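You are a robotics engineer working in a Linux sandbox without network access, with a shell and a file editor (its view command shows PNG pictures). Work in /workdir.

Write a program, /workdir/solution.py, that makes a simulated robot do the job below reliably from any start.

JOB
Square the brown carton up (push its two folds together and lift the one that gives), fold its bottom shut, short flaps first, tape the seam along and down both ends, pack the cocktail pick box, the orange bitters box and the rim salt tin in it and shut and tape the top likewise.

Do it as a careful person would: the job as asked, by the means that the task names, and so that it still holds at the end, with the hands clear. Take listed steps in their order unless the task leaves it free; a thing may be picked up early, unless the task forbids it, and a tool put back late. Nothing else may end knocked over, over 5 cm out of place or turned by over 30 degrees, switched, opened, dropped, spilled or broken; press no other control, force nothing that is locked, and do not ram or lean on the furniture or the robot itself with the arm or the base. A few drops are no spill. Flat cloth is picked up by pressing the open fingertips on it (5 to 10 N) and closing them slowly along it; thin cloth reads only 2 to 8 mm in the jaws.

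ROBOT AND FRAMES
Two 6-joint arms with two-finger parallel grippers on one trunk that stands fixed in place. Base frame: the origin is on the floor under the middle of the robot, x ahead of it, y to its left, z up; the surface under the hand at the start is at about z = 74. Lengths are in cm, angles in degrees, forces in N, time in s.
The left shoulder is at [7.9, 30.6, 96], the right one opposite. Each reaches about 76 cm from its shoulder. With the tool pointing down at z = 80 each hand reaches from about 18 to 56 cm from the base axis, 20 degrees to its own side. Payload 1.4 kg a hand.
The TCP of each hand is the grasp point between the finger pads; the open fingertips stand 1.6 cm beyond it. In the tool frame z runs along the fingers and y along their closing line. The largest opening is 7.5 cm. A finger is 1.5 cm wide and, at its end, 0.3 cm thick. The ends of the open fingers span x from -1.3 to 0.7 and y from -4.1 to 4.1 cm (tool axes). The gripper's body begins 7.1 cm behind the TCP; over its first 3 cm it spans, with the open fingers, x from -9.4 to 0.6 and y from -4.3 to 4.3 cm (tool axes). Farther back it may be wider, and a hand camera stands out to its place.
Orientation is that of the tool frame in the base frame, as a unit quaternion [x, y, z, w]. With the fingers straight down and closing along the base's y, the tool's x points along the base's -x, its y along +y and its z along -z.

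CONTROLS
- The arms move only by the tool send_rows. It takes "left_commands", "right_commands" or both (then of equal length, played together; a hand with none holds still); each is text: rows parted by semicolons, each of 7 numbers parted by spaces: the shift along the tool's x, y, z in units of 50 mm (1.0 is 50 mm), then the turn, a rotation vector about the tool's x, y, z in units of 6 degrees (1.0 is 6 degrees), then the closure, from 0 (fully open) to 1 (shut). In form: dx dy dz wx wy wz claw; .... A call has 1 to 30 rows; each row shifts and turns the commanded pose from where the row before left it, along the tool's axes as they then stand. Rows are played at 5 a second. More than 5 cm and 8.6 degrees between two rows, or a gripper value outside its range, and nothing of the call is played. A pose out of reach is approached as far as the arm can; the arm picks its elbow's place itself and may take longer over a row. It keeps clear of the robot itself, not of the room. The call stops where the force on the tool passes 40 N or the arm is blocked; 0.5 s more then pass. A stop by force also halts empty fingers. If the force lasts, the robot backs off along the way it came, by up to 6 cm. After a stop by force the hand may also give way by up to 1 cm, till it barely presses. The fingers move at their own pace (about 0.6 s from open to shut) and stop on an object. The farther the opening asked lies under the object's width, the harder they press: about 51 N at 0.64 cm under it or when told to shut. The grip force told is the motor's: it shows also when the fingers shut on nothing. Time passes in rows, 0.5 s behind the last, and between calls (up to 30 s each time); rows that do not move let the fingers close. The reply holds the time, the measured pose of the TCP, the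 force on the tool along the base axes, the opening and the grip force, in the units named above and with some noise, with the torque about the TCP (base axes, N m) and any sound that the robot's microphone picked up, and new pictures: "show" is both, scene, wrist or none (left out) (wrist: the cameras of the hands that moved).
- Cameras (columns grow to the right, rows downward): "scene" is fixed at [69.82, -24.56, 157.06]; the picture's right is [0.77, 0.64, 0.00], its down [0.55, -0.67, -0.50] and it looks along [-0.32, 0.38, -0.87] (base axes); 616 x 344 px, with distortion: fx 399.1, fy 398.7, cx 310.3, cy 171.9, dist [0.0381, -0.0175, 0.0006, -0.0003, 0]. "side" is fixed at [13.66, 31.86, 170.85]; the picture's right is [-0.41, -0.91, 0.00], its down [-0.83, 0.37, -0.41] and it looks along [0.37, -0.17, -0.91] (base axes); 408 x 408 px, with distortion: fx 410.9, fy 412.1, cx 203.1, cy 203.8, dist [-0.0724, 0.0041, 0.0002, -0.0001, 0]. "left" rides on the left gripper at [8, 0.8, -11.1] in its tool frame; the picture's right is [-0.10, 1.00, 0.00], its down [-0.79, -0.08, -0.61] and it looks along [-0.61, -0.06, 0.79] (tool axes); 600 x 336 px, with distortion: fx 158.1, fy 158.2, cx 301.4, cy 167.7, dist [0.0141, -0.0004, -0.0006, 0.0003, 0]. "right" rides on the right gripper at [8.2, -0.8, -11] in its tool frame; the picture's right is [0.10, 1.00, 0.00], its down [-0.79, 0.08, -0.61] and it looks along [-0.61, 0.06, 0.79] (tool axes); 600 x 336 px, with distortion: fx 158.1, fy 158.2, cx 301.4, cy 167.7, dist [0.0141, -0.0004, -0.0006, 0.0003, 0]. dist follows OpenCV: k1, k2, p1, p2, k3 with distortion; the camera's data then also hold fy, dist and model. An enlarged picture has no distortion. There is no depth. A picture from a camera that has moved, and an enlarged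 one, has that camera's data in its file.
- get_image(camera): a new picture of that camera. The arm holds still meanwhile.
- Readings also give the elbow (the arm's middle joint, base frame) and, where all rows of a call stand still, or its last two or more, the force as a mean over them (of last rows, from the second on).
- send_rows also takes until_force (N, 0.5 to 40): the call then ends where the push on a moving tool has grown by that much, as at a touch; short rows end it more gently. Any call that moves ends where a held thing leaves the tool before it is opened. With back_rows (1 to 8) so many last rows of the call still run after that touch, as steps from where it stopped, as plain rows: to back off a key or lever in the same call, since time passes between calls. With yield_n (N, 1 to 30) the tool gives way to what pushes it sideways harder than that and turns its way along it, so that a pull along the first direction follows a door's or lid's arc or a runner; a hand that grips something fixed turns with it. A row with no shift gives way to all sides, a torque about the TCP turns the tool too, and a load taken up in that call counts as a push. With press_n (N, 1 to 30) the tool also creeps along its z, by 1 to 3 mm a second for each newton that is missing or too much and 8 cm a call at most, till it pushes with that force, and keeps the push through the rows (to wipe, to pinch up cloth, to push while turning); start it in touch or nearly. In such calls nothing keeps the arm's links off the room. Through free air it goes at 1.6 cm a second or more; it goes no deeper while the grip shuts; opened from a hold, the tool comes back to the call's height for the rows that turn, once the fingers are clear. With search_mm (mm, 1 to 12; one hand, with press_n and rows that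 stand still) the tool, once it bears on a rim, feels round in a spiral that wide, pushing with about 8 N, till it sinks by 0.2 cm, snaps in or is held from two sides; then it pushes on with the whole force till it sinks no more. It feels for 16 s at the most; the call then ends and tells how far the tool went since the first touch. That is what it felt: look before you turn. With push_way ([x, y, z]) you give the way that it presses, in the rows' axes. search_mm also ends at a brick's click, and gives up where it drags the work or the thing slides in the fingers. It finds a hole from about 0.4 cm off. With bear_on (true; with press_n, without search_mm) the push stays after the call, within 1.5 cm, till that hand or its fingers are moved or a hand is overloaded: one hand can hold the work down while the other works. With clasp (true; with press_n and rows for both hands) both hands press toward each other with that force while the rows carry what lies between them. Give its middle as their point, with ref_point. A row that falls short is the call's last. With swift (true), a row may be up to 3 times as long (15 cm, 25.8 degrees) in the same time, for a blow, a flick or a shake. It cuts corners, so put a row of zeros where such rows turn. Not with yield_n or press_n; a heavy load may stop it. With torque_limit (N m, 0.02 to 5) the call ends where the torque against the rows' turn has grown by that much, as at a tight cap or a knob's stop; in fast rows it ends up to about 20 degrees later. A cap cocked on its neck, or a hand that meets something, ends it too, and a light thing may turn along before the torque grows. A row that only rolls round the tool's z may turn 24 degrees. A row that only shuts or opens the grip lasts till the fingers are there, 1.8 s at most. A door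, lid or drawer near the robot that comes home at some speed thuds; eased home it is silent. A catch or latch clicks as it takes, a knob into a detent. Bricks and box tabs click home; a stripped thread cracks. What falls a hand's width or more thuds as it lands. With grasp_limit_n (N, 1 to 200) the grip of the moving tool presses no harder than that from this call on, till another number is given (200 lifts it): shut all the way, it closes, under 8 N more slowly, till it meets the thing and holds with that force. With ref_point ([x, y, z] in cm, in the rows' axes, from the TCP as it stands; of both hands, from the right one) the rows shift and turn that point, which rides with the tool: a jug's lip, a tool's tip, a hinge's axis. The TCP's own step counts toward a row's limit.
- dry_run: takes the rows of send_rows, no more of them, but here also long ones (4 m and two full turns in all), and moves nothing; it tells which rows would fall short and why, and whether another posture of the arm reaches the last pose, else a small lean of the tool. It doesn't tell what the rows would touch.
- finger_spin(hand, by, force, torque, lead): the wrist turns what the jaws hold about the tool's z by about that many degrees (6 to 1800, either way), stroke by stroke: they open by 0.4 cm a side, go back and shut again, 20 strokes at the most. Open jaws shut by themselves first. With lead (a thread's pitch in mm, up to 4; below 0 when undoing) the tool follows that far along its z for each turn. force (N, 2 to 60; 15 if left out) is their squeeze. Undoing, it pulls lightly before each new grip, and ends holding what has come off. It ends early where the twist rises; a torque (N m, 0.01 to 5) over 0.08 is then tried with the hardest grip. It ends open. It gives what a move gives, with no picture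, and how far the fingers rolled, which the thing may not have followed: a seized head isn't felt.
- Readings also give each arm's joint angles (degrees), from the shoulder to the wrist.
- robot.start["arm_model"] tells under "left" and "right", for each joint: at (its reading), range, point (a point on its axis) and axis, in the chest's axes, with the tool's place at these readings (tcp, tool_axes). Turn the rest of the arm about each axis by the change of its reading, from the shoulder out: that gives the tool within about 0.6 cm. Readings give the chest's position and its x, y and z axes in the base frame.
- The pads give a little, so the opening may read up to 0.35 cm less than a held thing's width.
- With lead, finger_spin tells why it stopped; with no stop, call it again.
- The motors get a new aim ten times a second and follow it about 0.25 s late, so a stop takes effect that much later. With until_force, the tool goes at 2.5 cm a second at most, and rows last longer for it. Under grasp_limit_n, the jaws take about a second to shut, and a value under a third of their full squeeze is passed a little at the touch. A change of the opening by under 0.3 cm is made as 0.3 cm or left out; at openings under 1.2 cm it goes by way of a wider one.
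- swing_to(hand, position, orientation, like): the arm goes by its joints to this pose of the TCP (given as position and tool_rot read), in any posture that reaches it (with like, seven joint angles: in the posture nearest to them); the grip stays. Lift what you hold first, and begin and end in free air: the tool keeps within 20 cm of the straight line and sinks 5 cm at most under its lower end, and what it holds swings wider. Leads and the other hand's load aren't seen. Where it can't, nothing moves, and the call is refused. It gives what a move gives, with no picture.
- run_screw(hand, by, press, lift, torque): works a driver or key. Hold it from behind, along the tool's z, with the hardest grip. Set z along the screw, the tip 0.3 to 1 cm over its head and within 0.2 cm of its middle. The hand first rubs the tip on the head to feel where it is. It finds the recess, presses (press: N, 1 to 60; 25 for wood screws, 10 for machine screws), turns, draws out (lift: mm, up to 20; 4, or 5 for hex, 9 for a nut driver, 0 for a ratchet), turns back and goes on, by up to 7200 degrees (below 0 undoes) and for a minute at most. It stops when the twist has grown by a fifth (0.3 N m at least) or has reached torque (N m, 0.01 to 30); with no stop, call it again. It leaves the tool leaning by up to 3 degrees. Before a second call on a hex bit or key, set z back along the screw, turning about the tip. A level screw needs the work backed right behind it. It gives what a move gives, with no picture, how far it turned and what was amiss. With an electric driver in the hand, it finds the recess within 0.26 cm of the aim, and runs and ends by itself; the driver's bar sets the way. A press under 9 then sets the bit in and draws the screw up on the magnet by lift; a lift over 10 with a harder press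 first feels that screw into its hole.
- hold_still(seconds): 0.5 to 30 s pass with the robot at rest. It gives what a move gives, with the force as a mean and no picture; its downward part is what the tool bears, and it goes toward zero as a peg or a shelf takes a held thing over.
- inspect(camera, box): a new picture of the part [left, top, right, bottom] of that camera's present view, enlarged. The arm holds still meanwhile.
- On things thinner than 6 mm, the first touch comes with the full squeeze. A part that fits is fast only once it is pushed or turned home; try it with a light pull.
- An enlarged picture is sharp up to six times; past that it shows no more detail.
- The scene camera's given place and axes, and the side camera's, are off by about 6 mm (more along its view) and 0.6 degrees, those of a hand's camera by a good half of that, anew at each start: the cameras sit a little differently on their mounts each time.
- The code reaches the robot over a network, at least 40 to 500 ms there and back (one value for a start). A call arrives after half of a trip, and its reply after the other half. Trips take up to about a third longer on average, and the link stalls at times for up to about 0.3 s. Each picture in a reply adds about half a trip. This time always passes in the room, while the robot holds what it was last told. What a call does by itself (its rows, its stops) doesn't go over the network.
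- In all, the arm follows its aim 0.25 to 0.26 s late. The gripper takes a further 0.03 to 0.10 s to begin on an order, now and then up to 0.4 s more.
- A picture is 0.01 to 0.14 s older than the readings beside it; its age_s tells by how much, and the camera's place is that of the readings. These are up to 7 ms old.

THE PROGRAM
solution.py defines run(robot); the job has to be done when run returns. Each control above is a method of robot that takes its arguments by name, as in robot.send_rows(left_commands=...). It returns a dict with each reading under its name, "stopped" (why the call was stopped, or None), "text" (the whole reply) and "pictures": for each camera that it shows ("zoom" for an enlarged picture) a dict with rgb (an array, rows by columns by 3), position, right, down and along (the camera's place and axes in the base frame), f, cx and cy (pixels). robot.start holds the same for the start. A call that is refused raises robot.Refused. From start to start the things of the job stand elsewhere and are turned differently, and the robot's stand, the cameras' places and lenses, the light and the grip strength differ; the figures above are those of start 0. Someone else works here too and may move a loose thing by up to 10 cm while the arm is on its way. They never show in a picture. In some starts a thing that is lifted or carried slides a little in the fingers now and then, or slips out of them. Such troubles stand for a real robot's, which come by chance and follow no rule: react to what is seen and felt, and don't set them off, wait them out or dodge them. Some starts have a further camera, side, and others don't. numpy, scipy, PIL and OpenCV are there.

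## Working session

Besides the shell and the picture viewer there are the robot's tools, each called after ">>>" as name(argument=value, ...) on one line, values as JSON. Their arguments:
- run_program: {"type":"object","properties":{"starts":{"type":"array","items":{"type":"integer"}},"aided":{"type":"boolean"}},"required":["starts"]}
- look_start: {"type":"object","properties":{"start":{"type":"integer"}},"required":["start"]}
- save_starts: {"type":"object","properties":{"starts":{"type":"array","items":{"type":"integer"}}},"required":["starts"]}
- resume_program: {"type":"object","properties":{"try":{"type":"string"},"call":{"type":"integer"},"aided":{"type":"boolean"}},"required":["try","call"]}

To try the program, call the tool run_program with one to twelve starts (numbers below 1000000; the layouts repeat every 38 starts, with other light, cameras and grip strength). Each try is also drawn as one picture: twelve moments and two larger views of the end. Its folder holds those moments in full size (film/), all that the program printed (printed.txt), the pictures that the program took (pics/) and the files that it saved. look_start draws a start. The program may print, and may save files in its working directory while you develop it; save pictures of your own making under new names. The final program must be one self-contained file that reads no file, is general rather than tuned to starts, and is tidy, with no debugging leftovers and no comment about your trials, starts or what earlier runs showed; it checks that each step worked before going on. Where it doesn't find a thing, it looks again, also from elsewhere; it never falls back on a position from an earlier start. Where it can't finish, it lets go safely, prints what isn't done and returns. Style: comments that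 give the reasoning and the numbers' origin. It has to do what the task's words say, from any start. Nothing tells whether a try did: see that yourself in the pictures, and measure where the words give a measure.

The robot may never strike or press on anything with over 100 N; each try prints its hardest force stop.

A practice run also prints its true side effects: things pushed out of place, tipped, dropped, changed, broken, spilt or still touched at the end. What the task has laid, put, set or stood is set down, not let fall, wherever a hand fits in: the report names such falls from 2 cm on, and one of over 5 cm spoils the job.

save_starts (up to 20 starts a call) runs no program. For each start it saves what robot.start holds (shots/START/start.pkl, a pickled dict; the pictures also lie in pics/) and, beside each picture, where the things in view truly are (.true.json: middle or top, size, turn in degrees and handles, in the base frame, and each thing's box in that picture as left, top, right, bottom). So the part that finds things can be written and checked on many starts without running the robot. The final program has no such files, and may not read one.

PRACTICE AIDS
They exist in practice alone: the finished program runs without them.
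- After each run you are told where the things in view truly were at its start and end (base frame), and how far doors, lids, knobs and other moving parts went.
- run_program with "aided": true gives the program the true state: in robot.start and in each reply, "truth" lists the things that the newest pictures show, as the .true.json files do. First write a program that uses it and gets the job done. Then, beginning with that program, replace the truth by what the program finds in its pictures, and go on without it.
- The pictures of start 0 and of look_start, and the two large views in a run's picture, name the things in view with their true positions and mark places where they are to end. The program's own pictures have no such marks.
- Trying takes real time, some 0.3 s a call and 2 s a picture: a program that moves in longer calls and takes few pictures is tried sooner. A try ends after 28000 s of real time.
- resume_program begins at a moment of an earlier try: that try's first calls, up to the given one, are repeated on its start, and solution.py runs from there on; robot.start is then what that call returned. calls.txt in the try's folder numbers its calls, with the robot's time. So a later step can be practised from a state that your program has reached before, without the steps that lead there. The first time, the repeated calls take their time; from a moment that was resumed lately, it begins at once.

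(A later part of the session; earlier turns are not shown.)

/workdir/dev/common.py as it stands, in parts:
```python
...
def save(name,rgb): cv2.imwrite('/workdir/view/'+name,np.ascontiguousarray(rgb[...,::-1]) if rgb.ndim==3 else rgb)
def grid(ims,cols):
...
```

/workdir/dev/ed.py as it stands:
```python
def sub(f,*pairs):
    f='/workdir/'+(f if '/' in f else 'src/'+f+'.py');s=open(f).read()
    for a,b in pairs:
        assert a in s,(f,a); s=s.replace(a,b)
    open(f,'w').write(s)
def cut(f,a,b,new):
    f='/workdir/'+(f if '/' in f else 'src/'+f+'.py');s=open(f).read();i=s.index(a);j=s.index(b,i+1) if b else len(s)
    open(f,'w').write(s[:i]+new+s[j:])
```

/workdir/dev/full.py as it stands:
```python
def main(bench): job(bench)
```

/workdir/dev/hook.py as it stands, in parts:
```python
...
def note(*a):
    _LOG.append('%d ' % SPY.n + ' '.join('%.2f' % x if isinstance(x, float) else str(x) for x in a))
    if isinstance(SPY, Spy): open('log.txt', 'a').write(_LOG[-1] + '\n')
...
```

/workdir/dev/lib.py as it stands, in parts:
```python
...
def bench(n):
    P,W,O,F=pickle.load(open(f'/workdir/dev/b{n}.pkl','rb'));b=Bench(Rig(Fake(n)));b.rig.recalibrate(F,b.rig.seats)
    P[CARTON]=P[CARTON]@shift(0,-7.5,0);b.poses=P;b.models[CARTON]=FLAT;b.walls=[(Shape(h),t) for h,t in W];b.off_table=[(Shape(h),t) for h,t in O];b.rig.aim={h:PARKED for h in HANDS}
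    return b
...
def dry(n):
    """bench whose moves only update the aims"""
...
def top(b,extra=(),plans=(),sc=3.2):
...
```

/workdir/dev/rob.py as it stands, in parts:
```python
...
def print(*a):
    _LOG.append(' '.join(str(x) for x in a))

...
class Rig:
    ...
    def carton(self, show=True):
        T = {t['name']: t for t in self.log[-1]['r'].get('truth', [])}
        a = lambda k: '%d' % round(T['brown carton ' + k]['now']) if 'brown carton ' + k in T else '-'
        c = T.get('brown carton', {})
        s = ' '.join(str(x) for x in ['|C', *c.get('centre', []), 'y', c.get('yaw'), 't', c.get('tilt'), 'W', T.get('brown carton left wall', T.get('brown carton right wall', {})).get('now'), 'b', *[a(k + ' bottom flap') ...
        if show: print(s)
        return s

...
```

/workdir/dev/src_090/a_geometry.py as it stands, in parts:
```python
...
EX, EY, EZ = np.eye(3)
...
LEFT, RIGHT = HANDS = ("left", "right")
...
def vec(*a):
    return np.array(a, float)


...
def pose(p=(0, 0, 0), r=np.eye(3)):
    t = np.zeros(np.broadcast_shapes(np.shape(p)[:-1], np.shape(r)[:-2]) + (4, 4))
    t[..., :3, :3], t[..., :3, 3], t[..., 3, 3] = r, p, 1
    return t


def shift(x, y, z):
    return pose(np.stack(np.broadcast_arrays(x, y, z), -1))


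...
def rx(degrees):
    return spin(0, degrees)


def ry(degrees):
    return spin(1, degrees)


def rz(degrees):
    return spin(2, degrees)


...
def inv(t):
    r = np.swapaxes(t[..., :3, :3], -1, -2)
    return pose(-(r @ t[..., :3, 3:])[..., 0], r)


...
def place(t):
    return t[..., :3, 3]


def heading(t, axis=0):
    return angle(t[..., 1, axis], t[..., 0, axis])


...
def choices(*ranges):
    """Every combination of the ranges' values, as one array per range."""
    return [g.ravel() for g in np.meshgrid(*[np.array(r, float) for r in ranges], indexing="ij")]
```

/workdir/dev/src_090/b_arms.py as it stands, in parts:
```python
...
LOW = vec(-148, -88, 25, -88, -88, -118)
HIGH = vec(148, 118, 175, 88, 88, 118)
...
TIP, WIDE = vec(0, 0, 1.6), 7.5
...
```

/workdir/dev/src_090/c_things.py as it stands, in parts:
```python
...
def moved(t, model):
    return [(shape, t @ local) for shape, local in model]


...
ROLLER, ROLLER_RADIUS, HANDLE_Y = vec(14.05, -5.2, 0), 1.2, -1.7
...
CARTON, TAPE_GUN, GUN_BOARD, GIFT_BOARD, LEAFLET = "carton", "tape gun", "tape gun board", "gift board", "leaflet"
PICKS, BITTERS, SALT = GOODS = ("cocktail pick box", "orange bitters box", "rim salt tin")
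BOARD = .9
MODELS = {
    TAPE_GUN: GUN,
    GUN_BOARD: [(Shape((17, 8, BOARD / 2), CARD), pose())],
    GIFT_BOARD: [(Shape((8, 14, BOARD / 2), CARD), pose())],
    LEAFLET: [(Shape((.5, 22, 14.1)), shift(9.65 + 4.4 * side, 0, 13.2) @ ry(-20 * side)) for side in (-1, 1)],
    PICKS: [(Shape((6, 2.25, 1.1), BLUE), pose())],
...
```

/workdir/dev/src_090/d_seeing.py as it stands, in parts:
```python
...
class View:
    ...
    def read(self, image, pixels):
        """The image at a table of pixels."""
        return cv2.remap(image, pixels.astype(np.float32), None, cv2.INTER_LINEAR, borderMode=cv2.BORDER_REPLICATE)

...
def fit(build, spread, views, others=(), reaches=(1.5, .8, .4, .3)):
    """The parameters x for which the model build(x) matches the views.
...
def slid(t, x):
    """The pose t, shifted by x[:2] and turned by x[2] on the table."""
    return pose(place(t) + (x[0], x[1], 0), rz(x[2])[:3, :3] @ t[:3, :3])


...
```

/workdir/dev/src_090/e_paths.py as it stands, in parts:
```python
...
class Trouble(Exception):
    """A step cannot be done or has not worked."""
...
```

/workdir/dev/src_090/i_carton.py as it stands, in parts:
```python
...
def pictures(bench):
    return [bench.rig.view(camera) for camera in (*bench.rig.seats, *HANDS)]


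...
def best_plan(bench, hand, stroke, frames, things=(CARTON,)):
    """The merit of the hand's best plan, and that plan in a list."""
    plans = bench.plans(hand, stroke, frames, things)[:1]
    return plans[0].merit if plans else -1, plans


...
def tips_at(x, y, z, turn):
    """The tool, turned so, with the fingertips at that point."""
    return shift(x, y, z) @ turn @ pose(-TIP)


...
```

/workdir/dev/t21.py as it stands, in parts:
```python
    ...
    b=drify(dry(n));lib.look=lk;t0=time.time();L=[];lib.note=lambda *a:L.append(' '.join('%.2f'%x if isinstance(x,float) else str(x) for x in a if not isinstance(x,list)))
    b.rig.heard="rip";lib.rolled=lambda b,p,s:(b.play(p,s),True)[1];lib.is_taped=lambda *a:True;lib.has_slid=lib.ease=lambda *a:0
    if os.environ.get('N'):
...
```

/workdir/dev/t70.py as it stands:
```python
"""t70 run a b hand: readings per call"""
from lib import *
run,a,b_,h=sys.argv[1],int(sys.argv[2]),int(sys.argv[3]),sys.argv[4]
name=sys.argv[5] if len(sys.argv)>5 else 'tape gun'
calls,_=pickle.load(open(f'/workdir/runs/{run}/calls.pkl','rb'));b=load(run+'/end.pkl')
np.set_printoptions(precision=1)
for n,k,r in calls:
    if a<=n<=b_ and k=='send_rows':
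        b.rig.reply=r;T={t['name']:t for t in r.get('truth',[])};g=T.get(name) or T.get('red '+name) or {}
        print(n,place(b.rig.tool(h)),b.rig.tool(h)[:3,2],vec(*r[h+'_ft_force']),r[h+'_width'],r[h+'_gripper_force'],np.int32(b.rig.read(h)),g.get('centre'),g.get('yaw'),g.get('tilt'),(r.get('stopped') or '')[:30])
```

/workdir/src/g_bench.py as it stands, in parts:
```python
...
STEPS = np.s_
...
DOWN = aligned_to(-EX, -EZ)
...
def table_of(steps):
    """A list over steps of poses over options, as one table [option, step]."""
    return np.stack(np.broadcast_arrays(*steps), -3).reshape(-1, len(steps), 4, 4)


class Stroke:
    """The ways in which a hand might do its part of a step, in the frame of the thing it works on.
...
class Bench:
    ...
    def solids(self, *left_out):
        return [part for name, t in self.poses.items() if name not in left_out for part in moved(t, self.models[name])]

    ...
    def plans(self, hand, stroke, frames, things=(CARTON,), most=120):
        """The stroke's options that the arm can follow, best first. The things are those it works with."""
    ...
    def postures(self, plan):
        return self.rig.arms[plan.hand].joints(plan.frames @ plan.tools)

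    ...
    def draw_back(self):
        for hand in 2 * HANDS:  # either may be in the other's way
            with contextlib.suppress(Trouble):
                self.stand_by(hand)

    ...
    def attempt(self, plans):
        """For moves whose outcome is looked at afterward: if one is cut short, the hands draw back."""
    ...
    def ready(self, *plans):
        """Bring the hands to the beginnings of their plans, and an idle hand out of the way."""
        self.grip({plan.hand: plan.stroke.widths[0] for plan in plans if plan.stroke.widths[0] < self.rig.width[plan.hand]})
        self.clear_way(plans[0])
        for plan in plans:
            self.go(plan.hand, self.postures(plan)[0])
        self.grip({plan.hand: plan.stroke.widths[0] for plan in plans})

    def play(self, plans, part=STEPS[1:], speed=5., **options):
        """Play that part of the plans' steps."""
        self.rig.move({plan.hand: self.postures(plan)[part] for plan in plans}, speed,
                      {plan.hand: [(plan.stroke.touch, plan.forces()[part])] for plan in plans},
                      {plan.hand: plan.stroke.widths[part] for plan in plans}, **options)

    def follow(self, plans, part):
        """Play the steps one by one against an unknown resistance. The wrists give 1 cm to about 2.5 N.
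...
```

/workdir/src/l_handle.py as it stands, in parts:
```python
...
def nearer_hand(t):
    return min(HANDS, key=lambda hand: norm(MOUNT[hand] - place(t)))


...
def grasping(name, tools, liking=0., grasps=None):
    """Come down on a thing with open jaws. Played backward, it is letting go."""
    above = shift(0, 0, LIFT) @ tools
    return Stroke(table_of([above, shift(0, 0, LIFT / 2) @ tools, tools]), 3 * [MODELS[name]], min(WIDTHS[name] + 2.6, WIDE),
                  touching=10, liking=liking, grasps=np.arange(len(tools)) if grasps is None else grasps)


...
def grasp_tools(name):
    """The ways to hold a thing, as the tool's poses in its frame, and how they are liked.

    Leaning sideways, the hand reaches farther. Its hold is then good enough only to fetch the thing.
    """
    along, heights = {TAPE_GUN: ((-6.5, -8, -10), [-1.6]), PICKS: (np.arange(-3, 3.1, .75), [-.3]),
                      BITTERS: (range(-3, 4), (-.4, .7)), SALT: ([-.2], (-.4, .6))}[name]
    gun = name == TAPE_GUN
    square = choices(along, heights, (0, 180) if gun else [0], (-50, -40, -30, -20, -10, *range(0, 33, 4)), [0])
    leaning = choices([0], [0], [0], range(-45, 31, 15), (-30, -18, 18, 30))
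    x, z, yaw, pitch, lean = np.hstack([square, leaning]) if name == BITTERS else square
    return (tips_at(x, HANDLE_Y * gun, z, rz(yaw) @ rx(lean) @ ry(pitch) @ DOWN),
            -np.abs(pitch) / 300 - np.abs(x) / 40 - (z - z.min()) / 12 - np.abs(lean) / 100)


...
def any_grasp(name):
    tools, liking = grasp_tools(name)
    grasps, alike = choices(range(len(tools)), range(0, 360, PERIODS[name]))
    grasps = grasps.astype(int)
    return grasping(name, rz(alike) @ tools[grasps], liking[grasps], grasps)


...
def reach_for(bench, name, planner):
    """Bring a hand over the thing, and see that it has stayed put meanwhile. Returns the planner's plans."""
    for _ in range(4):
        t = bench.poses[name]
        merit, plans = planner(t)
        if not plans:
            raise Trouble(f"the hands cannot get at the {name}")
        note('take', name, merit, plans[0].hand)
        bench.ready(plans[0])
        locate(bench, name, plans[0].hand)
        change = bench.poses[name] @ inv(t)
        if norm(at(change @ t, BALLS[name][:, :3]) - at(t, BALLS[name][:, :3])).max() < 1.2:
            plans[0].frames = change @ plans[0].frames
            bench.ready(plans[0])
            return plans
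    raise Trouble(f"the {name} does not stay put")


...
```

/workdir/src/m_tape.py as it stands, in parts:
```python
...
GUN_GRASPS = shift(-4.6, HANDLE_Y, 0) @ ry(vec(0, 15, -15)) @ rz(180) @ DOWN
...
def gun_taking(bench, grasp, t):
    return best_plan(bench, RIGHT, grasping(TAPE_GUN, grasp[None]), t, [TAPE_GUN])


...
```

```bash
cd /workdir/dev; ./B full.py; ./A 091_start227 660 760 150 | grep -vE " look | locate "; python3 t70.py 091_start227 675 681 right | cut -c1-150; cat /tmp/d0.txt /tmp/d1.txt | cut -c1-120
```

```text
666 tape it 0.68
676 hub 8.00
678 heard rip snap rip
680 edge 0 [2.8 -1.3 0.]
681 [True np.True_] [-1.4 0.2 0.6] |C 49.1 9.5 79.2 y -38.0 t 90 W 87 b - - - - t 90 90 90 90
691 edge 0 [-1.8 0.4 -2.1]
692 edge 1 [-0.7 -1. -0.]
693 True [-0.6 0.3 0.7] |C 49.1 9.4 79.2 y -38.0 t 90 W 87 b - - - - t 90 90 90 90
694 heard rip snap rip snap
710 tape ratio 2.05 scene side left right
710 tape ratio 2.07 scene side left right
710 tape ratio 1.93 left
710 tape ratio 1.64 scene
710 DONE 379s
677 [ 63.9 -12.1  95.4] [ 0.6  0.8 -0. ] [-1.2  0.4 -4. ] 2.19 53.5 [  5  42  98 -54  46  16] [64.3, -12.1, 90.9] 143.0 89 
678 [60.8 -9.6 96.8] [ 0.6  0.8 -0. ] [ 6.3 -2.3 -6.3] 2.19 53.5 [  8  37 104 -55  45  18] [61.4, -9.9, 92.2] 146.0 89 
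679 [60.8 -9.6 99.9] [ 0.6  0.8 -0. ] [ 4.1 -2.4 -5.8] 2.19 52.6 [  8  33 102 -49  45  18] [61.4, -9.9, 95.3] 146.0 89 
680 [ 60.1  -9.  101.5] [ 0.6  0.8 -0. ] [ 0.5  1.  -5.3] 2.19 52.9 [  8  31 100 -44  46  22] [60.2, -8.9, 96.8] 150.0 88 
681 [ 56.8  -6.1 102.1] [0.6 0.8 0. ] [ 2.8 -0.5  6.5] 2.19 52.7 [ 14  23 112 -51  36  16] [57.4, -6.3, 97.9] 140.0 90 
0 carries 2 fetches 1  s3 TTHE TAPE DOES NOT STICK tape_seam 26s
2 carries 2 fetches 1  s3 TTHE TAPE DOES NOT STICK tape_seam 47s
4 carries 3 fetches 1  s3 TTHE TAPE DOES NOT STICK tape_seam 118s
6 carries 2 fetches 1  s3 TTHE TAPE DOES NOT STICK tape_seam 252s
8 carries 4 fetches 1  s3 TTHE TAPE DOES NOT STICK tape_seam 50s
10 carries 3 fetches 1  s3 TTHE TAPE DOES NOT STICK tape_seam 43s
12 carries 4 fetches 1  s3 TTHE TAPE DOES NOT STICK tape_seam 137s
14 carries 4 fetches 1  s3 TTHE TAPE DOES NOT STICK tape_seam 80s
16 carries 5 fetches 1  s3 TTHE TAPE DOES NOT STICK tape_seam 111s
18 carries 3 fetches 1  s3 TTHE TAPE DOES NOT STICK tape_seam 57s
20 carries 3 fetches 1  s3 TTHE TAPE DOES NOT STICK tape_seam 48s
22 carries 5 fetches 1  s3 TTHE TAPE DOES NOT STICK tape_seam 74s
24 carries 4 fetches 1  s3 TTHE TAPE DOES NOT STICK tape_seam 35s
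26 carries 3 fetches 1  s3 TTHE TAPE DOES NOT STICK tape_seam 55s
28 carries 5 fetches 1  s3 TTHE TAPE DOES NOT STICK tape_seam 68s
30 carries 4 fetches 1  s3 TTHE TAPE DOES NOT STICK tape_seam 36s
32 carries 4 fetches 1  s3 TTHE TAPE DOES NOT STICK tape_seam 44s
34 carries 5 fetches 1  s3 TTHE TAPE DOES NOT STICK tape_seam 194s
36 carries 3 fetches 1  s3 TTHE TAPE DOES NOT STICK tape_seam 25s
1 carries 4 fetches 1  s3 TTHE TAPE DOES NOT STICK tape_seam 53s
3 carries 4 fetches 1  s3 TTHE TAPE DOES NOT STICK tape_seam 32s
5 carries 3 fetches 1  s3 TTHE TAPE DOES NOT STICK tape_seam 52s
7 carries 4 fetches 1  s3 TTHE TAPE DOES NOT STICK tape_seam 37s
9 carries 0 fetches 0  s1 TTHE HANDS CANNOT GET AT THE CARTON TO SQUARE begin<sq 13s
11 carries 2 fetches 1  s3 TTHE TAPE DOES NOT STICK tape_seam 151s
13 carries 3 fetches 1  s3 TTHE TAPE DOES NOT STICK tape_seam 191s
15 carries 2 fetches 1  s3 TTHE TAPE DOES NOT STICK tape_seam 64s
17 carries 3 fetches 1  s3 TTHE TAPE DOES NOT STICK tape_seam 207s
19 carries 4 fetches 1  s3 TTHE TAPE DOES NOT STICK tape_seam 37s
21 carries 4 fetches 1  s3 TTHE TAPE DOES NOT STICK tape_seam 47s
23 carries 3 fetches 1  s3 TTHE TAPE DOES NOT STICK tape_seam 30s
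25 carries 4 fetches 1  s3 TTHE TAPE DOES NOT STICK tape_seam 40s
27 carries 4 fetches 1  s3 TTHE TAPE DOES NOT STICK tape_seam 33s
29 carries 2 fetches 1  s3 TTHE TAPE DOES NOT STICK tape_seam 185s
31 carries 2 fetches 1  s3 TTHE TAPE DOES NOT STICK tape_seam 74s
33 carries 3 fetches 1  s3 TTHE TAPE DOES NOT STICK tape_seam 40s
35 carries 0 fetches 0  s1 TTHE HANDS CANNOT GET AT THE CARTON TO SQUARE begin<sq 14s
37 carries 3 fetches 1  s3 TTHE TAPE DOES NOT STICK tape_seam 38s
```

```bash
cd /workdir/dev; grep -n "rolled" *.py | cut -c1-220; sed -i 's/lib.rolled/lib.has_run/; s/\brolled\b/has_run/g' t21.py lib.py; cat t21.py; cat ../src/j_square.py
```

```text
e_tmp.py:9:cut('m_tape','def rolled','def has_slid','''def has_run(bench):
one_tape.py:1:_rolled = rolled
one_tape.py:2:def rolled(bench, plans, part):
one_tape.py:4:    return _rolled(bench, plans, part)
t21.py:10:    b.rig.heard="rip";lib.rolled=lambda b,p,s:(b.play(p,s),True)[1];lib.is_taped=lambda *a:True;lib.has_slid=lib.ease=lambda *a:0
from lib import *
import lib,re,traceback
Bench.follow=lambda s,p,part:(s.play(p,part),0)[1]
def lk(b,flaps=(),skew=1,alternatives=()):
    if flaps: set_carton(b,upper=alternatives[0]['upper'])
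N=[int(a) for a in sys.argv[2:]] or ALL[int(sys.argv[1])::2]
lib.where=lambda:''
for n in N:
    b=drify(dry(n));lib.look=lk;t0=time.time();L=[];lib.note=lambda *a:L.append(' '.join('%.2f'%x if isinstance(x,float) else str(x) for x in a if not isinstance(x,list)))
    b.rig.heard="rip";lib.has_run=lambda b,p,s:(b.play(p,s),True)[1];lib.is_taped=lambda *a:True;lib.has_slid=lib.ease=lambda *a:0
    if os.environ.get('N'):
        for k in (GIFT_BOARD,*GOODS): b.poses[k]=shift(2,2.2,0)@b.poses[k]
    def sq(b):
        slide_clear(b);p=begin(b,lambda f:squeezing(b,f),'square');b.play(p);set_carton(b,opened(b,b.poses[CARTON],90),opening=90)
    try:
        for i,(what,f) in list(enumerate(JOB))[1:int(os.environ.get('Q',99))]:
            (sq if i==1 else f)(b);L.append('<%d %.0fs>'%(i,time.time()-t0))
    except Trouble as e:
        L.append('T'+str(e).upper()+' '+'<'.join(f.name for f in traceback.extract_tb(sys.exc_info()[2])[:0:-1]));save(f'dry{n}.png',top(b))
    s='|'.join(x for x in L if x)
    if os.environ.get('V')=='1': s='|'.join(x for x in L if x[:1] in('<','T') or x[:3] in('pos','fet','sli'))
    if not os.environ.get('V'):
        M=[x for x in L if re.fullmatch(r'[a-z ]+ 0\.[23]\d',x)]
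        s='carries %d fetches %d '%(s.count('carry'),s.count('fetch'))+' '+'|'.join(M)+(' s%d '%i+L[-1] if L[-1][0]=='T' else '')
    s=re.sub(r'(\d\.\d\d)\d+',r'\1',s)
    print(n,re.sub(r'array|np.float64|[\[\](),]| it\b|tape (?=g)|ition|\.(?=[ ,\]])',"",s).replace('1.00','1').replace(' 0.',' .').replace('  ',' '),'%.0fs'%(time.time()-t0),flush=True)


# ---------------------------------------------------------------- squaring up
# These strokes are laid out on the table under the carton's lower long wall, with y along the
# flat carton. Its left fold lies on the table; the right one stands 0.6 cm off it, and gives.

RIGHT_CREASE = vec(0, -10.5, THICK)
BLUNT, STOP = 48, 135  # from which opening on a fold is too blunt to wedge in open jaws, and how far the carton opens
FEELING, SETTING, RELEASE = 1, 7, 4  # the step that feels the table, the steps that set the tips in the folds, and those of letting go
TIP_CORNERS = np.array([(x, y, 0) for x in (-.6, .6) for y in (-.3, .3)])
SIDE = {LEFT: 1, RIGHT: -1}
LEADING = {hand: TIP + (.6, -.3 * SIDE[hand], 0) for hand in HANDS}


def in_the_fold(hand, y, z, yaw, pitch, lean, roll=0):
    """The tool with a corner of its tip in the middle of a fold."""
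    side = SIDE[hand]
    return shift(0, y, z) @ ry(pitch) @ rz(side * yaw) @ rx(-side * lean) @ DOWN @ rz(-side * roll) @ pose(-LEADING[hand])


def folds_at(opening):
    """Where the folds are, as (y, z). Past square, the carton rocks up on its right crease."""
    left = RIGHT_CREASE + at(rx(max(opening - 90, 0)), 21 * EY)
    right = RIGHT_CREASE + at(rx(-min(opening, 90)), -15 * EY)
    return left[1:], right[1:]


def pointed_turns(hand):
    """The turns in which one corner of the tip leads, and the others leave room for the groove of the fold as it turns."""
    turns = np.array(choices(range(-30, 61, 15), range(-75, 31, 15), (28, 36, 45, 55), range(-30, 61, 15)))
    _, y, z = at(in_the_fold(hand, 0, 0, *turns), TIP + TIP_CORNERS).T
    behind, ridges = SIDE[hand] * y, at(in_the_fold(hand, 0, 0, *turns), RIDGES)
    pointed = (np.sort(behind, 0)[1] > .15) & (angle(SIDE[hand] * ridges[..., 1], ridges[..., 2]).min(1) > 16)
    return turns[:, pointed & (z.min(0) > -.4) & ((z + {LEFT: 1.2, RIGHT: .7}[hand] * behind).min(0) > -.01)]


def forked_turns():
    """The turns in which the right hand's open fingers are one above the other, the upper one a little ahead."""
    turns = np.array(choices((-15, 10, 30, 50), range(-45, 16, 15), (48, 58, 68), (-25, 0, 25, 50)))
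    x, y, z = in_the_fold(RIGHT, 0, 0, *turns)[:, :3, 1].T
    return turns[:, (np.abs(x) < .45) & (np.abs(angle(y, z) - 28) < 12)]


def stages(start):
    return [opening for opening in (10, 20, 35, 50, 70, 90, 105, 120, STOP) if opening > start + 3]


@functools.cache
def squeeze(hand, start, higher):
    """Push on the folds, lift the right one, and follow the folds as they near each other.

    The flat walls are only 0.3 cm out of line, so it gives only to a hard push just between its two
    layers. The right tip is set so much higher than its fold should be. Once that has given, it is lifted ahead
    of its arc, so that the carton hangs between the tips and both push straight into their grooves.
    Heights up to 0 count from touching the table. A blunt right fold is taken by the open jaws.
    The creases spring back by a third, so the carton is pressed to its stop.
    """
    forked, openings = start >= BLUNT, SETTING * [start] + stages(start) + [120, 105, 90, 90]
    lefts, rights = np.array([folds_at(opening) for opening in openings]).transpose(1, 0, 2)
    pushes = np.interp(openings, (10, 20, 35, 120, STOP), (np.interp(start, (3, 8), (24, 13)), 10, 6, 5, 10))
    pushes[:SETTING - 1], pushes[-RELEASE:] = (0, 0, 0, 0, 0, 1), 0
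    lefts[-1], rights[-1] = (13.5, 3), (-14, 17.5)
    lefts[:SETTING] = [(11.7, 3), (11.7, -1.1), (11.7, .9), (11.1, .9)] + 3 * [(11, 0)]
    if forked:
        rights += [(np.interp(opening, (50, 70, 90), (1.8, .9, .3)), -.6) for opening in openings]
        rights[:5] += np.outer((5, 5, 5, 3, 1.5), (-cos(start / 2), sin(start / 2)))
    else:
        rights[:, 1] += np.interp(openings, (start + 8, start + 18, 70, 90), (0, 1, 1.2, 0))
        rights[:SETTING] = [(-26.7, 3), (-26.7, -1.1)] + [rights[0] + (y, higher) for y in (-1.2, -.8, -.5, 1, .5)]
    turns = forked_turns() if forked and hand == RIGHT else pointed_turns(hand)
    floor = -at(in_the_fold(hand, 0, 0, *turns), TIP + TIP_CORNERS)[..., 2].min(1)
    table, tools, scenes, forces = pose(ahead_of_middle(start)) @ inv(LYING), [], [], []
    for opening, push, *tips in zip(openings, pushes, lefts, rights):
        mine, other = tips[::SIDE[hand]]
        z = mine[1] + floor if mine[1] <= 0 else np.maximum(mine[1], floor + .15)  # a tip that is pushed along the table jams
        tools.append(table @ in_the_fold(hand, mine[0], z, *turns))
        rocked = pose(RIGHT_CREASE) @ rx(max(opening - 90, 0)) @ pose(-RIGHT_CREASE)
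        scenes.append(moved(table @ rocked @ LYING @ pose(-ahead_of_middle(opening)), carton_model(opening)))
        bearing = .2 * (mine[1] <= 0) * EZ  # on the table, lest the tip ride up
        forces.append(push * (vec(0, *unit(other - mine)) - bearing) @ LYING[:3, :3])
    return Stroke(table_of(tools), scenes, 2.6 * (forked and hand == RIGHT), forces, LEADING[hand], 4 + 2 * forked,
                  turns[1] / 300 - turns[3] / 300 - np.abs(turns[2] - 45) / 100)


def feel_table(bench, plans):
    """Correct the plans by the height at which their fingertips seem to be when they touch the table."""
    probes = aloft = [copy.copy(plan) for plan in plans]
    for rise in [1.7] + 7 * [-.21]:
        for probe in aloft:
            probe.frames = shift(0, 0, rise) @ probe.frames
        if aloft:
            bench.play(probes, [FEELING], speed=4)
        aloft = [probe for probe in aloft if bench.rig.force(probe.hand)[2] < 7]  # the joints' friction shows as up to 4 N
    for plan in plans:
        error = lowest(bench.rig.tool(plan.hand), TIP + TIP_CORNERS) + bench.rig.force(plan.hand)[2] / 200 - TABLE  # the links give
        note('felt', plan.hand, error, bench.rig.reply[plan.hand + '_ft_force'])
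        if abs(error) > .9:
            raise Blocked("a fingertip does not meet the table where it should")
        plan.frames = shift(0, 0, error) @ plan.frames


@functools.cache
def drag(hand, opening):
    """The pads at the fingers' ends press the carton flat, and take it along."""
    turn, clear = any_way([13]), 3.5 + 15 * sin(opening)
    way, x, y = choices(range(len(turn)), (-9, -4, 0, 4, 9), (6, 13))
    heights = np.array([clear] + 8 * [.9] + [clear])
    return Stroke(table_of([inv(LYING) @ tips_at(x, SIDE[hand] * y, z, turn[way.astype(int)]) for z in heights]),
                  len(heights) * [carton_model(2)], forces=np.outer(-7 * (heights < 2), LYING[2, :3]), liking=(y - np.abs(x)) / 60)


def gape(bench):
    """The carton's opening, for planning. It comes pressed flat to 2 degrees."""
    return 2 if bench.folds["opening"] < 3 else min(bench.folds["opening"], 90)


def squeezing(bench, frame, higher=0.):
    merit, plans = both_plans(bench, [squeeze(hand, gape(bench), higher) for hand in HANDS], frame)
    room = min(carton_room(bench, opened(bench, frame, opening), carton_model(opening)) for opening in (45, 90))
    return min(merit, room / 1.5), plans


def dragging(bench, start, goal):
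    way = between(start, goal, 7)
    if carton_room(bench, way).min() < min(.8, carton_room(bench, start) - .1):
        return -1, ()
    return both_plans(bench, [drag(hand, gape(bench)) for hand in HANDS], np.concatenate([[start, start], way, [goal]]))


def slide_clear(bench):
    """Slide the carton to where both hands can get at its folds, if they cannot here."""
    for _ in range(3):
        frame = bench.poses[CARTON]
        if (merit := squeezing(bench, frame)[0]) > FAIR:
            return
        judges = [lambda goal: squeezing(bench, goal)[0], lambda goal: dragging(bench, frame, goal)[0] + .2]
        goal, better = best_spot(bench, judges, np.arange(-50, 51, 10), .85)
        note('slide', merit, better, place(frame), goal is not None and (place(goal), wrap(heading(goal, 1) - heading(frame, 1))))
        if goal is None or better < merit + .15:
            return
        plans = begin(bench, lambda start: dragging(bench, start, goal), "slide it")
        with bench.attempt(plans):
            bench.play(plans, STEPS[:2], speed=4)
            bench.follow(plans, STEPS[2:-1])
            bench.play(plans, STEPS[-2:])
        set_carton(bench, plans[0].frames[-1])
        look(bench, skew=bench.folds["opening"] / 2, alternatives=[dict(frame=frame)])


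def has_opened(bench, opening):
    """Tell whether the carton is seen to be about that far open between the tips."""
    def model(x):
        return moved(opened(bench, bench.poses[CARTON], opening + x[6]) @ nudge(x), carton_model(opening + x[6]))

    x, share, _ = fit(model, (1, 2, 2, 5, 4, 4, 8), pictures(bench), bench.solids(CARTON), (2.5, 1.5, .8, .4, .3))
    note('opened', opening, share, x, ctruth())
    return share > .4 and norm(x[3:] - (0, 0, 0, 5)) < 10  # the tips press it 5 degrees beyond their aim


def open_out(bench, higher, seconds):
    """One try at squeezing the lying carton open. If it rises as one plate or a tip slips off, it is lowered again."""
    halts = [(step, opening) for step, opening in enumerate(stages(gape(bench)), SETTING) if opening in (35, 70, STOP)]
    plans = begin(bench, lambda frame: squeezing(bench, frame, higher), "square it up", skew=.01)
    with bench.attempt(plans):
        feel_table(bench, [plan for plan in plans if not plan.stroke.widths.any()])
        for (done, _), (step, opening) in itertools.pairwise([(FEELING, 0)] + halts):
            bench.play(plans, STEPS[done + 1:step + 1], speed=4.5)
            if opening < STOP and not has_opened(bench, opening):
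                bench.play(plans, [*range(step, FEELING, -1), 0], speed=4)
                break
        else:
            bench.rig.robot.hold_still(seconds=seconds)  # the creases set with time
            note(ctruth())
            bench.play(plans, STEPS[-RELEASE:], speed=7)
    look(bench, skew=10, alternatives=shears(bench))


def square_up(bench):
    seconds = 3
    for higher in (.15, .3, 0, .15, -.15, .45, 0, -.3):
        if bench.folds["opening"] < 50:
            slide_clear(bench)
        open_out(bench, higher, seconds)
        if bench.folds["opening"] > 80:
            return
        if bench.folds["opening"] > 65:
            seconds = min(3 * seconds, 30)
    raise Trouble("the carton does not open")
```

```bash
cd /workdir/dev; cat > t84.py <<'E'
from lib import *
ims=[]
for n in (9,35):
    b=dry(n);ims.append(cv2.resize(top(b),(600,600)));print({k:(place(t).round(0).tolist(),round(heading(t,1 if k==CARTON else 0))) for k,t in b.poses.items()})
    ims.append(cv2.resize(cv2.imread(glob.glob(f'/workdir/shots/{n}/pics/*side.png')[0])[...,::-1],(600,600)))
save('p.png',grid(ims,2))
E
python3 t84.py
```

```text
{'carton': ([21.0, -21.0, 82.0], 41), 'leaflet': ([45.0, -42.0, 74.0], -52), 'tape gun': ([-3.0, -54.0, 78.0], -44), 'tape gun board': ([-3.0, -54.0, 74.0], -44), 'gift board': ([49.0, -2.0, 74.0], 33), 'cocktail pick box': ([49.0, -1.0, 76.0], 33), 'orange bitters box': ([44.0, 6.0, 77.0], 33), 'rim salt tin': ([54.0, -9.0, 77.0], 33)}
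{'carton': ([22.0, -24.0, 82.0], 55), 'leaflet': ([46.0, -42.0, 74.0], -51), 'tape gun': ([-5.0, -48.0, 78.0], -49), 'tape gun board': ([-5.0, -49.0, 74.0], -49), 'gift board': ([45.0, 3.0, 74.0], 16), 'cocktail pick box': ([45.0, 3.0, 76.0], 16), 'orange bitters box': ([42.0, 12.0, 77.0], 16), 'rim salt tin': ([47.0, -6.0, 77.0], 16)}
```

View /workdir/view/p.png

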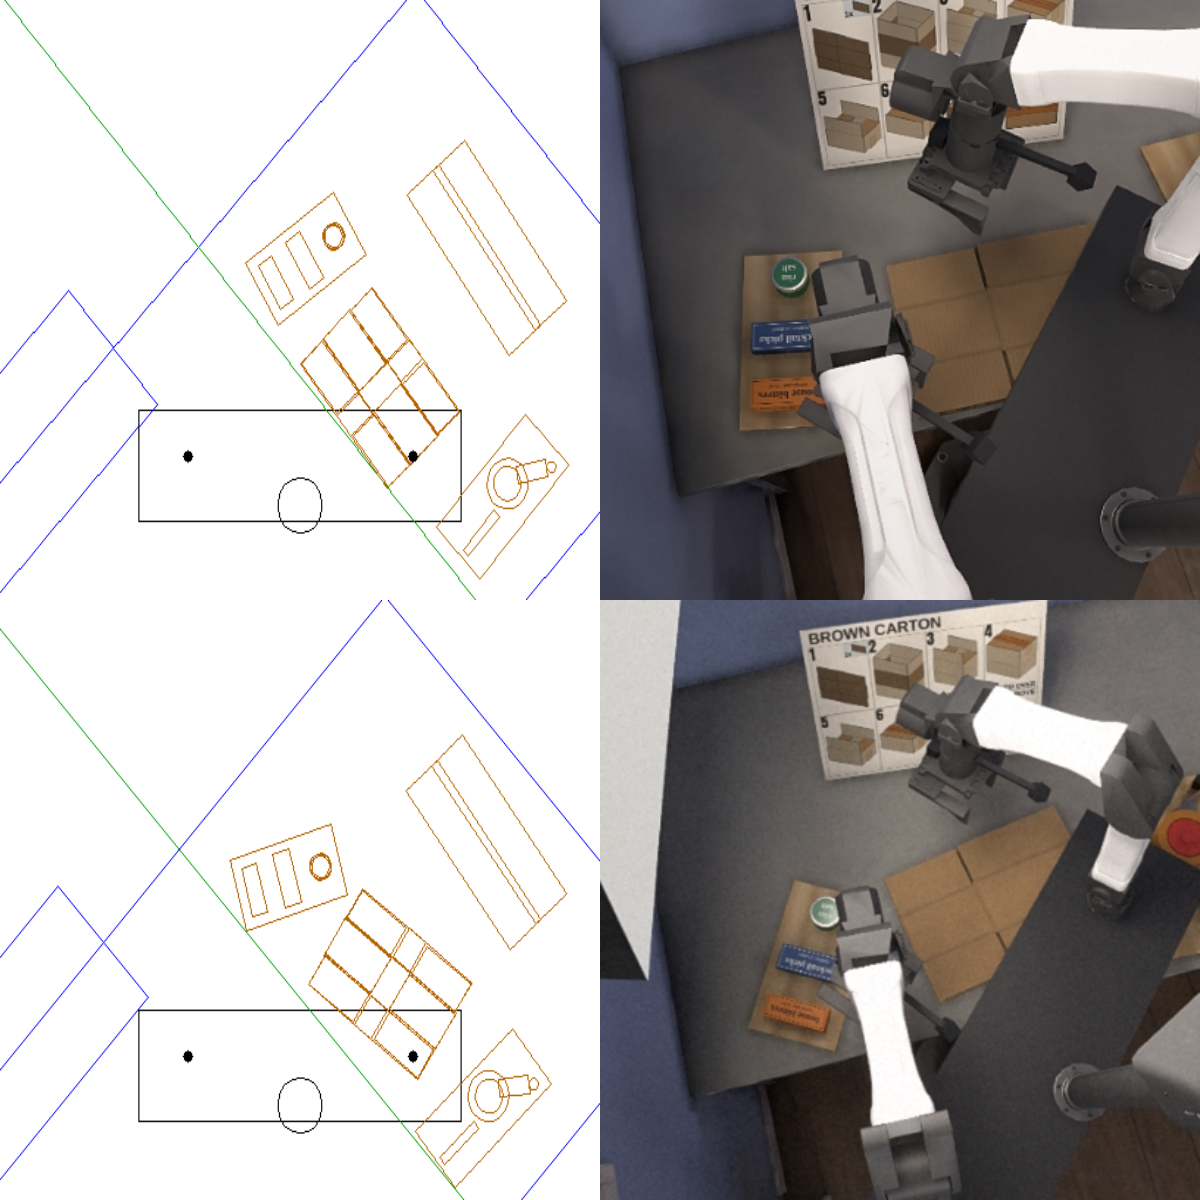

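```bash
cd /workdir/dev; python3 - <<'E'
s=open('t21.py').read()
s=s.replace("lib.has_run=lambda b,p,s:(b.play(p,s),True)[1];lib.is_taped=","lib.has_run=lib.is_taped=")
s=s.replace("shift(2,2.2,0)@","shift(*eval(os.environ['N']),0)@")
open('t21.py','w').write(s)
E
(for N in 2,2.2 3,2.6 6,5; do echo -n "$N: "; N=$N V=1 timeout 280 python3 t21.py 0 9 | cut -c1-900; done > /tmp/a.txt 2>&1) &
(for N in 3,2.6 5.5,4.5 8,6.5; do echo -n "$N: "; N=$N V=1 timeout 280 python3 t21.py 0 35 | cut -c1-900; done > /tmp/b.txt 2>&1); wait; cat /tmp/a.txt /tmp/b.txt
```

```text
Still running in the background as job /tmp/bash_jobs.1000/ea60286e5230 (pid 30914).
```

```bash
cat /tmp/a.txt /tmp/b.txt
```

```text
2,2.2: 9 slide -1.79 .66 20.96 -21.38 81.85 35  -27.1  81.85 15.59|slide .46|<1 9s>|pos -1 .69 35 -17 97 57|<2 23s>|pos -1 .71 39.7 -14.3 125 97|fetch gun .87 0 0 0 19.99|pos -1 .71 39.7 -14.3 125 97|True -0 -0 0 |<3 83s>|<4 84s>|pos .30 .50 32 -9 35 125|fetch cocktail pick box .20 False|<5 198s>|<6 199s>|pos .39 .65 35 -12 125 35|<7 204s>|<8 206s>|pos -1 .72 37 -14 119 125|True -0 -0 0 |<9 221s>|<10 221s> 221s
3,2.6: 9 slide -1.79 .66 20.96 -21.38 81.85 34.6 -26.8  81.85 18.39|slide .46|<1 10s>|pos -1 .69 35 -18 103 59|<2 24s>|pos -1 .71 39 -13 130 103|fetch gun .87 0 0 0 19.99|pos -1 .71 39 -13 130 103|True 0 0 -0 |<3 75s>|<4 76s>|pos .30 .50 32 -9 -150 130|fetch cocktail pick box .20 False|<5 191s>|<6 192s>|pos .40 .65 32 -12 -110 -150|fetch rim salt tin .65 -4 0 0 .0|<7 199s>|<8 202s>|pos -1 .72 38 -12 -60 -110|True 0 0 -0 |<9 208s>|<10 208s> 208s
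6,5: 9 slide -1.79 .67 20.96 -21.38 81.85 31.6 -18.7  81.85 52.80|slide .47|<1 7s>|<2 10s>|pos -1 .72 39 -12 144 94|fetch gun .87 0 0 0 19.99|pos -1 .72 39 -12 144 94|True 0 0 -0 |<3 50s>|pos .32 .77 38 -12 134 144|<4 51s>|pos .30 .50 32 -9 -146 134|<5 154s>|<6 155s>|pos .40 .65 32 -9 -106 -146|fetch rim salt tin .65 -6 -2 0 .0|<7 162s>|<8 165s>|pos -1 .73 38 -12 -60 -106|True 0 0 -0 |<9 178s>|<10 178s> 178s
3,2.6: 35 slide -1.79 .47 21.8 -24.06 81.85 35  -30.5  81.85 -10.0|slide .27|<1 16s>|pos -1 .69 38 -24 -45 45|<2 47s>|pos -1 .20 False|pos -1 .20 False|pos -1 .20 False|TTHERE IS NO ROOM FOR TAPING lay_out<tape_seam 154s
5.5,4.5: 35 slide -1.79 .76 21.8 -24.06 81.85 35  -27  81.85 4.0|slide .56|<1 11s>|pos -1 .69 35 -17 93 59|<2 25s>|pos -1 .20 False|pos -1 .20 False|pos -1 .20 False|TTHERE IS NO ROOM FOR TAPING lay_out<tape_seam 210s
8,6.5: 
```

```bash
cd /workdir/dev; cat > t85.py <<'E'
from lib import *
b=dry(35);t=b.poses[TAPE_GUN];print(LOW,HIGH)
for d in [(0,0),(0,-2),(0,-4),(2,-3),(3,-2),(4,0),(2,-6)]:
    g=shift(*d,0)@t;P=b.plans(RIGHT,any_grasp(TAPE_GUN),g,[TAPE_GUN],200);print(d,len(P),P and round(P[0].merit,2),[round(gun_taking(b,G,g)[0],2) for G in GUN_GRASPS])
x,z,yaw,pitch,lean=choices((-4.6,-5.5,-6.5,-8,-10,-12),[-1.6],(0,180),range(-50,41,10),(-20,-10,0,10,20))
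tools=tips_at(x,HANDLE_Y,z,rz(yaw)@rx(lean)@ry(pitch)@DOWN)
for p in b.plans(RIGHT,grasping(TAPE_GUN,tools,-abs(lean)/50),t,[TAPE_GUN],999)[:12]:
    i=p.grasp;print(round(p.merit,2),x[i],yaw[i],pitch[i],lean[i],b.postures(p)[-1].round())
E
python3 t85.py; sed -n 135,159p ../src/c_things.py; grep -n "def dry" -A22 lib.py | cut -c1-200 | head -50
```

```text
[-148.  -88.   25.  -88.  -88. -118.] [148. 118. 175.  88.  88. 118.]
(0, 0) 0 [] [-1, -1, -1]
(0, -2) 0 [] [-1, -1, -1]
(0, -4) 8 0.9 [-1, -1, -1]
(2, -3) 2 0.5 [-1, -1, -1]
(3, -2) 0 [] [-1, -1, -1]
(4, 0) 0 [] [-1, -1, -1]
(2, -6) 14 1.0 [-1, -1, -1]
0.67 -12.0 180.0 -30.0 -20.0 [-140.   27.  125.   47.  -31.   89.]
0.48 -10.0 180.0 -20.0 -20.0 [-142.   26.  124.   48.  -22.   87.]
0.3 -4.6 0.0 10.0 20.0 [-121.   31.  121.   49.   -4.  -73.]
0.29 -8.0 180.0 -10.0 -20.0 [-145.   26.  124.   48.  -12.   85.]
0.28 -4.6 0.0 0.0 20.0 [-127.   28.  123.   48.    3.  -78.]
0.24 -12.0 180.0 -20.0 -20.0 [-146.   26.  124.   47.  -23.   83.]
    SALT: [(Shape((2.9, 2.9, .5), round_=True), shift(0, 0, 1.35)), (Shape((2.72, 2.72, 1.35), GREEN, True), shift(0, 0, -.55)),
           (Shape((2.35, 2.35, .05), GREEN, True), shift(0, 0, 1.85))],
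}
BALLS = {
    TAPE_GUN: np.array([(3.3 + 3 * cos(a), .75 + 3 * sin(a), -.2, 2.9) for a in range(0, 360, 45)]
                       + beads((-14, HANDLE_Y, 0, 1.7), (-4, HANDLE_Y, 0, 1.7), 4) + [(9.5, -2, 0, 2.7), (13, -4.3, 0, 2.5)]),
    PICKS: np.array([(x, y, 0, 1.3) for x in np.linspace(-4.8, 4.8, 5) for y in (-1.1, 1.1)]),
    BITTERS: np.array(beads((-3.6, 0, 0, 2.2), (3.6, 0, 0, 2.2), 4)),
    SALT: np.array([(cos(a), sin(a), 0, 2) for a in range(0, 360, 90)]),
}
WIDTHS = {TAPE_GUN: 2.2, PICKS: 4.5, BITTERS: 4, SALT: 5.5}
RESTS = {TAPE_GUN: 2.9, PICKS: 1.1, BITTERS: 2, SALT: 1.9}  # height of a thing's middle over its base
PERIODS = {TAPE_GUN: 360, PICKS: 180, BITTERS: 180, SALT: 20}  # after this turn it is as before
TURNS = {TAPE_GUN: range(0, 360, 10), PICKS: range(0, 180, 12), BITTERS: range(0, 180, 12), SALT: [0]}
# The beam that carries the arms and the mast on it.
TRUNK = [(Shape((12, 43, 3)), shift(4, 0, 82.4)), (Shape((6, 6, 45), round_=True), shift(-4.5, 0, 130))]
SHOULDER = {hand: [(Shape((5.3, 5.3, 9), round_=True), pose(MOUNT[hand] - EZ))] for hand in HANDS}
TABLE_TOP = [(Shape((150, 150, 10)), shift(0, 0, TABLE - 10))]
CEILING = [(Shape((150, 150, 10)), shift(0, 0, 150))]  # lamps hang above 140 cm
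FLAT = moved(LYING, carton_model(2))


def beyond(direction, distance):
    """All that lies farther than the distance in that direction, as a part of a model."""
    return Shape((50, 200, 100)), rz(direction) @ shift(distance + 50, 0, 100)
53:def dry(n):
54-    """bench whose moves only update the aims"""
55-    global look
56-    b=bench(n);r=b.rig;r.robot=Dummy();set_carton(b,b.poses[CARTON]@LYING)
57-    def move(paths,speed=8,loads=None,widths=None,rest=1,**o):
58-        for h,q in paths.items(): r.aim[h]=np.array(q)[-1];r.width[h]=float(np.ravel((widths or {}).get(h,r.width[h]))[-1])
59-    r.move=move;r.opening=lambda h:r.width[h];r.posture=lambda h:r.aim[h]
60-    G=globals();G['look']=lambda *a,**k:None;G['locate']=G['feel_gun']=G['look'];G['holds']=lambda *a:True
61-    return b
62-def top(b,extra=(),plans=(),sc=3.2):
63-    im=np.full((int(130*sc),int(160*sc),3),255,np.uint8)
64-    P=lambda p:np.int32(np.stack([(80-p[...,1])*sc,(105-p[...,0])*sc],-1))
65-    def draw(model,c):
66-        for sh,t in model:
67-            if sh.round: pts=np.array([(sh.half[0]*cos(a),sh.half[0]*sin(a),z*sh.half[2]) for a in range(0,360,20) for z in (-1,1)])
68-            else: pts=np.array(list(itertools.product((-1,1),repeat=3)))*sh.half
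69-            cv2.polylines(im,[cv2.convexHull(P(at(t,pts)))],True,c,1)
70-    draw(TRUNK,(0,0,0));draw(b.walls,(0,0,255));draw(b.off_table,(0,160,0));draw(b.solids(),(180,100,0));draw(extra,(255,0,0))
71-    for pl in plans:
72-        for p,r in zip(pl.balls[len(pl.balls)//2],pl.radii): cv2.circle(im,tuple(P(p).tolist()),int(r*sc),(120,120,120),1)
73-    for h in HANDS: cv2.circle(im,tuple(P(MOUNT[h]).tolist()),4,(0,0,0),-1)
74-    return im
75-def ctruth(): return ''
```

```bash
cd /workdir/dev; grep -n "off_table" ../src/h_survey.py; cat > e_tmp.py <<'E'
from ed import *
sub('j_square',('''def slide_clear(bench):
''','''def nudge_gift_board(bench):
    """Press on the board between the goods, and slide it 4 cm along the table's edge, away from the carton."""
    t, riders, along = bench.poses[GIFT_BOARD], (GIFT_BOARD, *GOODS), bench.off_table[0][1][:3, 1]
    model = [part for name in riders for part in moved(inv(t) @ bench.poses[name], MODELS[name])]
    x, y, yaw, pitch = choices((-3, 0, 3), range(-8, 9), range(0, 360, 30), (-18, -10, 10, 18))
    ways, heights = vec(0, 0, 1, 2, 3, 4, 4, 4), vec(6, 0, 0, 0, 0, 0, 0, 6)
    stroke = Stroke(table_of([tips_at(x, y, BOARD / 2 + z, rz(yaw) @ ry(pitch) @ DOWN) for z in heights]), len(ways) * [model],
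                    WIDE, np.outer((0, 12, 12, 12, 12, 12, 2, 0), -EZ), liking=-np.hypot(x, y) / 30)
    frames = pose(np.outer(ways, along) * np.sign(along @ (place(t) - place(bench.poses[CARTON])))) @ t
    merit, plans = best_plan(bench, nearer_hand(t), stroke, frames, riders)
    note('nudge', merit)
    if not plans:
        raise Trouble("there is no room for squaring the carton up")
    bench.ready(*plans)
    bench.play(plans, STEPS[:2], speed=4)
    bench.homes[GIFT_BOARD] = t
    with bench.attempt(plans):
        bench.follow(plans, STEPS[2:-2])
        bench.play(plans, STEPS[-2:])
    bench.draw_back()
    x, share, _ = max([fit(lambda x: moved(slid(frame, x), model), (1, 1, 4), pictures(bench), bench.solids(*riders)) + (frame,)
                       for frame in frames[[3, -1]]], key=lambda result: result[1])[:3]
    for name in riders:
        bench.poses[name] = frames[-1] @ inv(t) @ bench.poses[name]


def slide_clear(bench):
'''),("""    for _ in range(3):
        frame = bench.poses[CARTON]
        if (merit := squeezing""","""    for _ in range(4):
        frame = bench.poses[CARTON]
        if (merit := squeezing"""),("""        if goal is None or better < merit + .15:
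""","""        if max(merit, better) < .3 and GIFT_BOARD not in bench.homes:
            nudge_gift_board(bench)
            continue
        if goal is None or better < merit + .15:
"""))
cut('j_square',"    x, share, _ = max([fit(lambda x: moved(slid(frame","def slide_clear","""    x, share, _ = fit(lambda x: moved(slid(frames[4], x), model), (2, 2, 5), pictures(bench), bench.solids(*riders))
    note('board', x, share)
    for name in riders:
        bench.poses[name] = slid(frames[4], x) @ inv(t) @ bench.poses[name]


""")
sub('l_handle',("""    leaning = choices([0], [0], [0], range(-45, 31, 15), (-30, -18, 18, 30))
    x, z, yaw, pitch, lean = np.hstack([square, leaning]) if name == BITTERS else square
""","""    leaning = (choices(along, heights, (0, 180), range(-30, 31, 10), (-20, 20)) if gun
               else choices([0], [0], [0], range(-45, 31, 15), (-30, -18, 18, 30)))
    x, z, yaw, pitch, lean = np.hstack([square, leaning]) if gun or name == BITTERS else square
"""),("""    return grasping(name, rz(alike) @ tools[grasps], liking[grasps], grasps)
""","""    stroke = grasping(name, rz(alike) @ tools[grasps], liking[grasps], grasps)
    if name == TAPE_GUN:  # its hard grip tilts it if the jaws lean, so that is the last resort
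        stroke.merit = np.minimum(stroke.merit, 1 - 2 * np.abs(stroke.tools[:, -1, 2, 1]))
    return stroke
"""))
E
python3 e_tmp.py; ./B full.py; python3 - <<'E'
s=open('t21.py').read()
s=s.replace("lib.where=lambda:''","lib.where=lambda:'';lib.pictures=lambda b:0;lib.fit=lambda *a:(vec(.7,.55,0),1,1)")
open('t21.py','w').write(s)
E
grep -n "def slid" -A5 ../src/d_seeing.py; grep -n "^def fit" -A8 ../src/d_seeing.py
(V=1 timeout 550 python3 t21.py 0 9 | cut -c1-900) & (V=1 timeout 550 python3 t21.py 0 35 | cut -c1-900); wait
```

```text
224:    bench.off_table = [beyond(back + 180, -lying[:, 0].min())]
211:def slid(t, x):
212-    """The pose t, shifted by x[:2] and turned by x[2] on the table."""
213-    return pose(place(t) + (x[0], x[1], 0), rz(x[2])[:3, :3] @ t[:3, :3])
214-
215-
216-def find(model, views, middle, radius, turns, others=()):
154:def fit(build, spread, views, others=(), reaches=(1.5, .8, .4, .3)):
155-    """The parameters x for which the model build(x) matches the views.
156-
157-    Also returns the share and the number of the outline's points that agree to 2 mm.
158-    """
159-    x = np.zeros(len(spread))
160-    for reach in reaches:
161-        outlines = [Outline(view, build(x), others).match(reach) for view in views]
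162-Traceback (most recent call last):
  File "/workdir/dev/t21.py", line 17, in <module>
    (sq if i==1 else f)(b);L.append('<%d %.0fs>'%(i,time.time()-t0))
    ~~~~~~~~~~~~~~~~~~~^^^
  File "/workdir/dev/t21.py", line 14, in sq
    slide_clear(b);p=begin(b,lambda f:squeezing(b,f),'square');b.play(p);set_carton(b,opened(b,b.poses[CARTON],90),opening=90)
    ~~~~~~~~~~~^^^
  File "/workdir/src/j_square.py", line 166, in slide_clear
    nudge_gift_board(bench)
    ~~~~~~~~~~~~~~~~^^^^^^^
  File "/workdir/src/j_square.py", line 153, in nudge_gift_board
    bench.poses[name] = slid(frames[4], x) @ inv(t) @ bench.poses[name]
                        ~~~~^^^^^^^^^^^^^^
  File "/workdir/src/d_seeing.py", line 213, in slid
    return pose(place(t) + (x[0], x[1], 0), rz(x[2])[:3, :3] @ t[:3, :3])
                            ~^^^
TypeError: 'int' object is not subscriptable
Traceback (most recent call last):
  File "/workdir/dev/t21.py", line 17, in <module>
    (sq if i==1 else f)(b);L.append('<%d %.0fs>'%(i,time.time()-t0))
    ~~~~~~~~~~~~~~~~~~~^^^
  File "/workdir/dev/t21.py", line 14, in sq
    slide_clear(b);p=begin(b,lambda f:squeezing(b,f),'square');b.play(p);set_carton(b,opened(b,b.poses[CARTON],90),opening=90)
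    ~~~~~~~~~~~^^^
  File "/workdir/src/j_square.py", line 166, in slide_clear
    nudge_gift_board(bench)
    ~~~~~~~~~~~~~~~~^^^^^^^
  File "/workdir/src/j_square.py", line 153, in nudge_gift_board
    bench.poses[name] = slid(frames[4], x) @ inv(t) @ bench.poses[name]
                        ~~~~^^^^^^^^^^^^^^
  File "/workdir/src/d_seeing.py", line 213, in slid
    return pose(place(t) + (x[0], x[1], 0), rz(x[2])[:3, :3] @ t[:3, :3])
                            ~^^^
TypeError: 'int' object is not subscriptable
```

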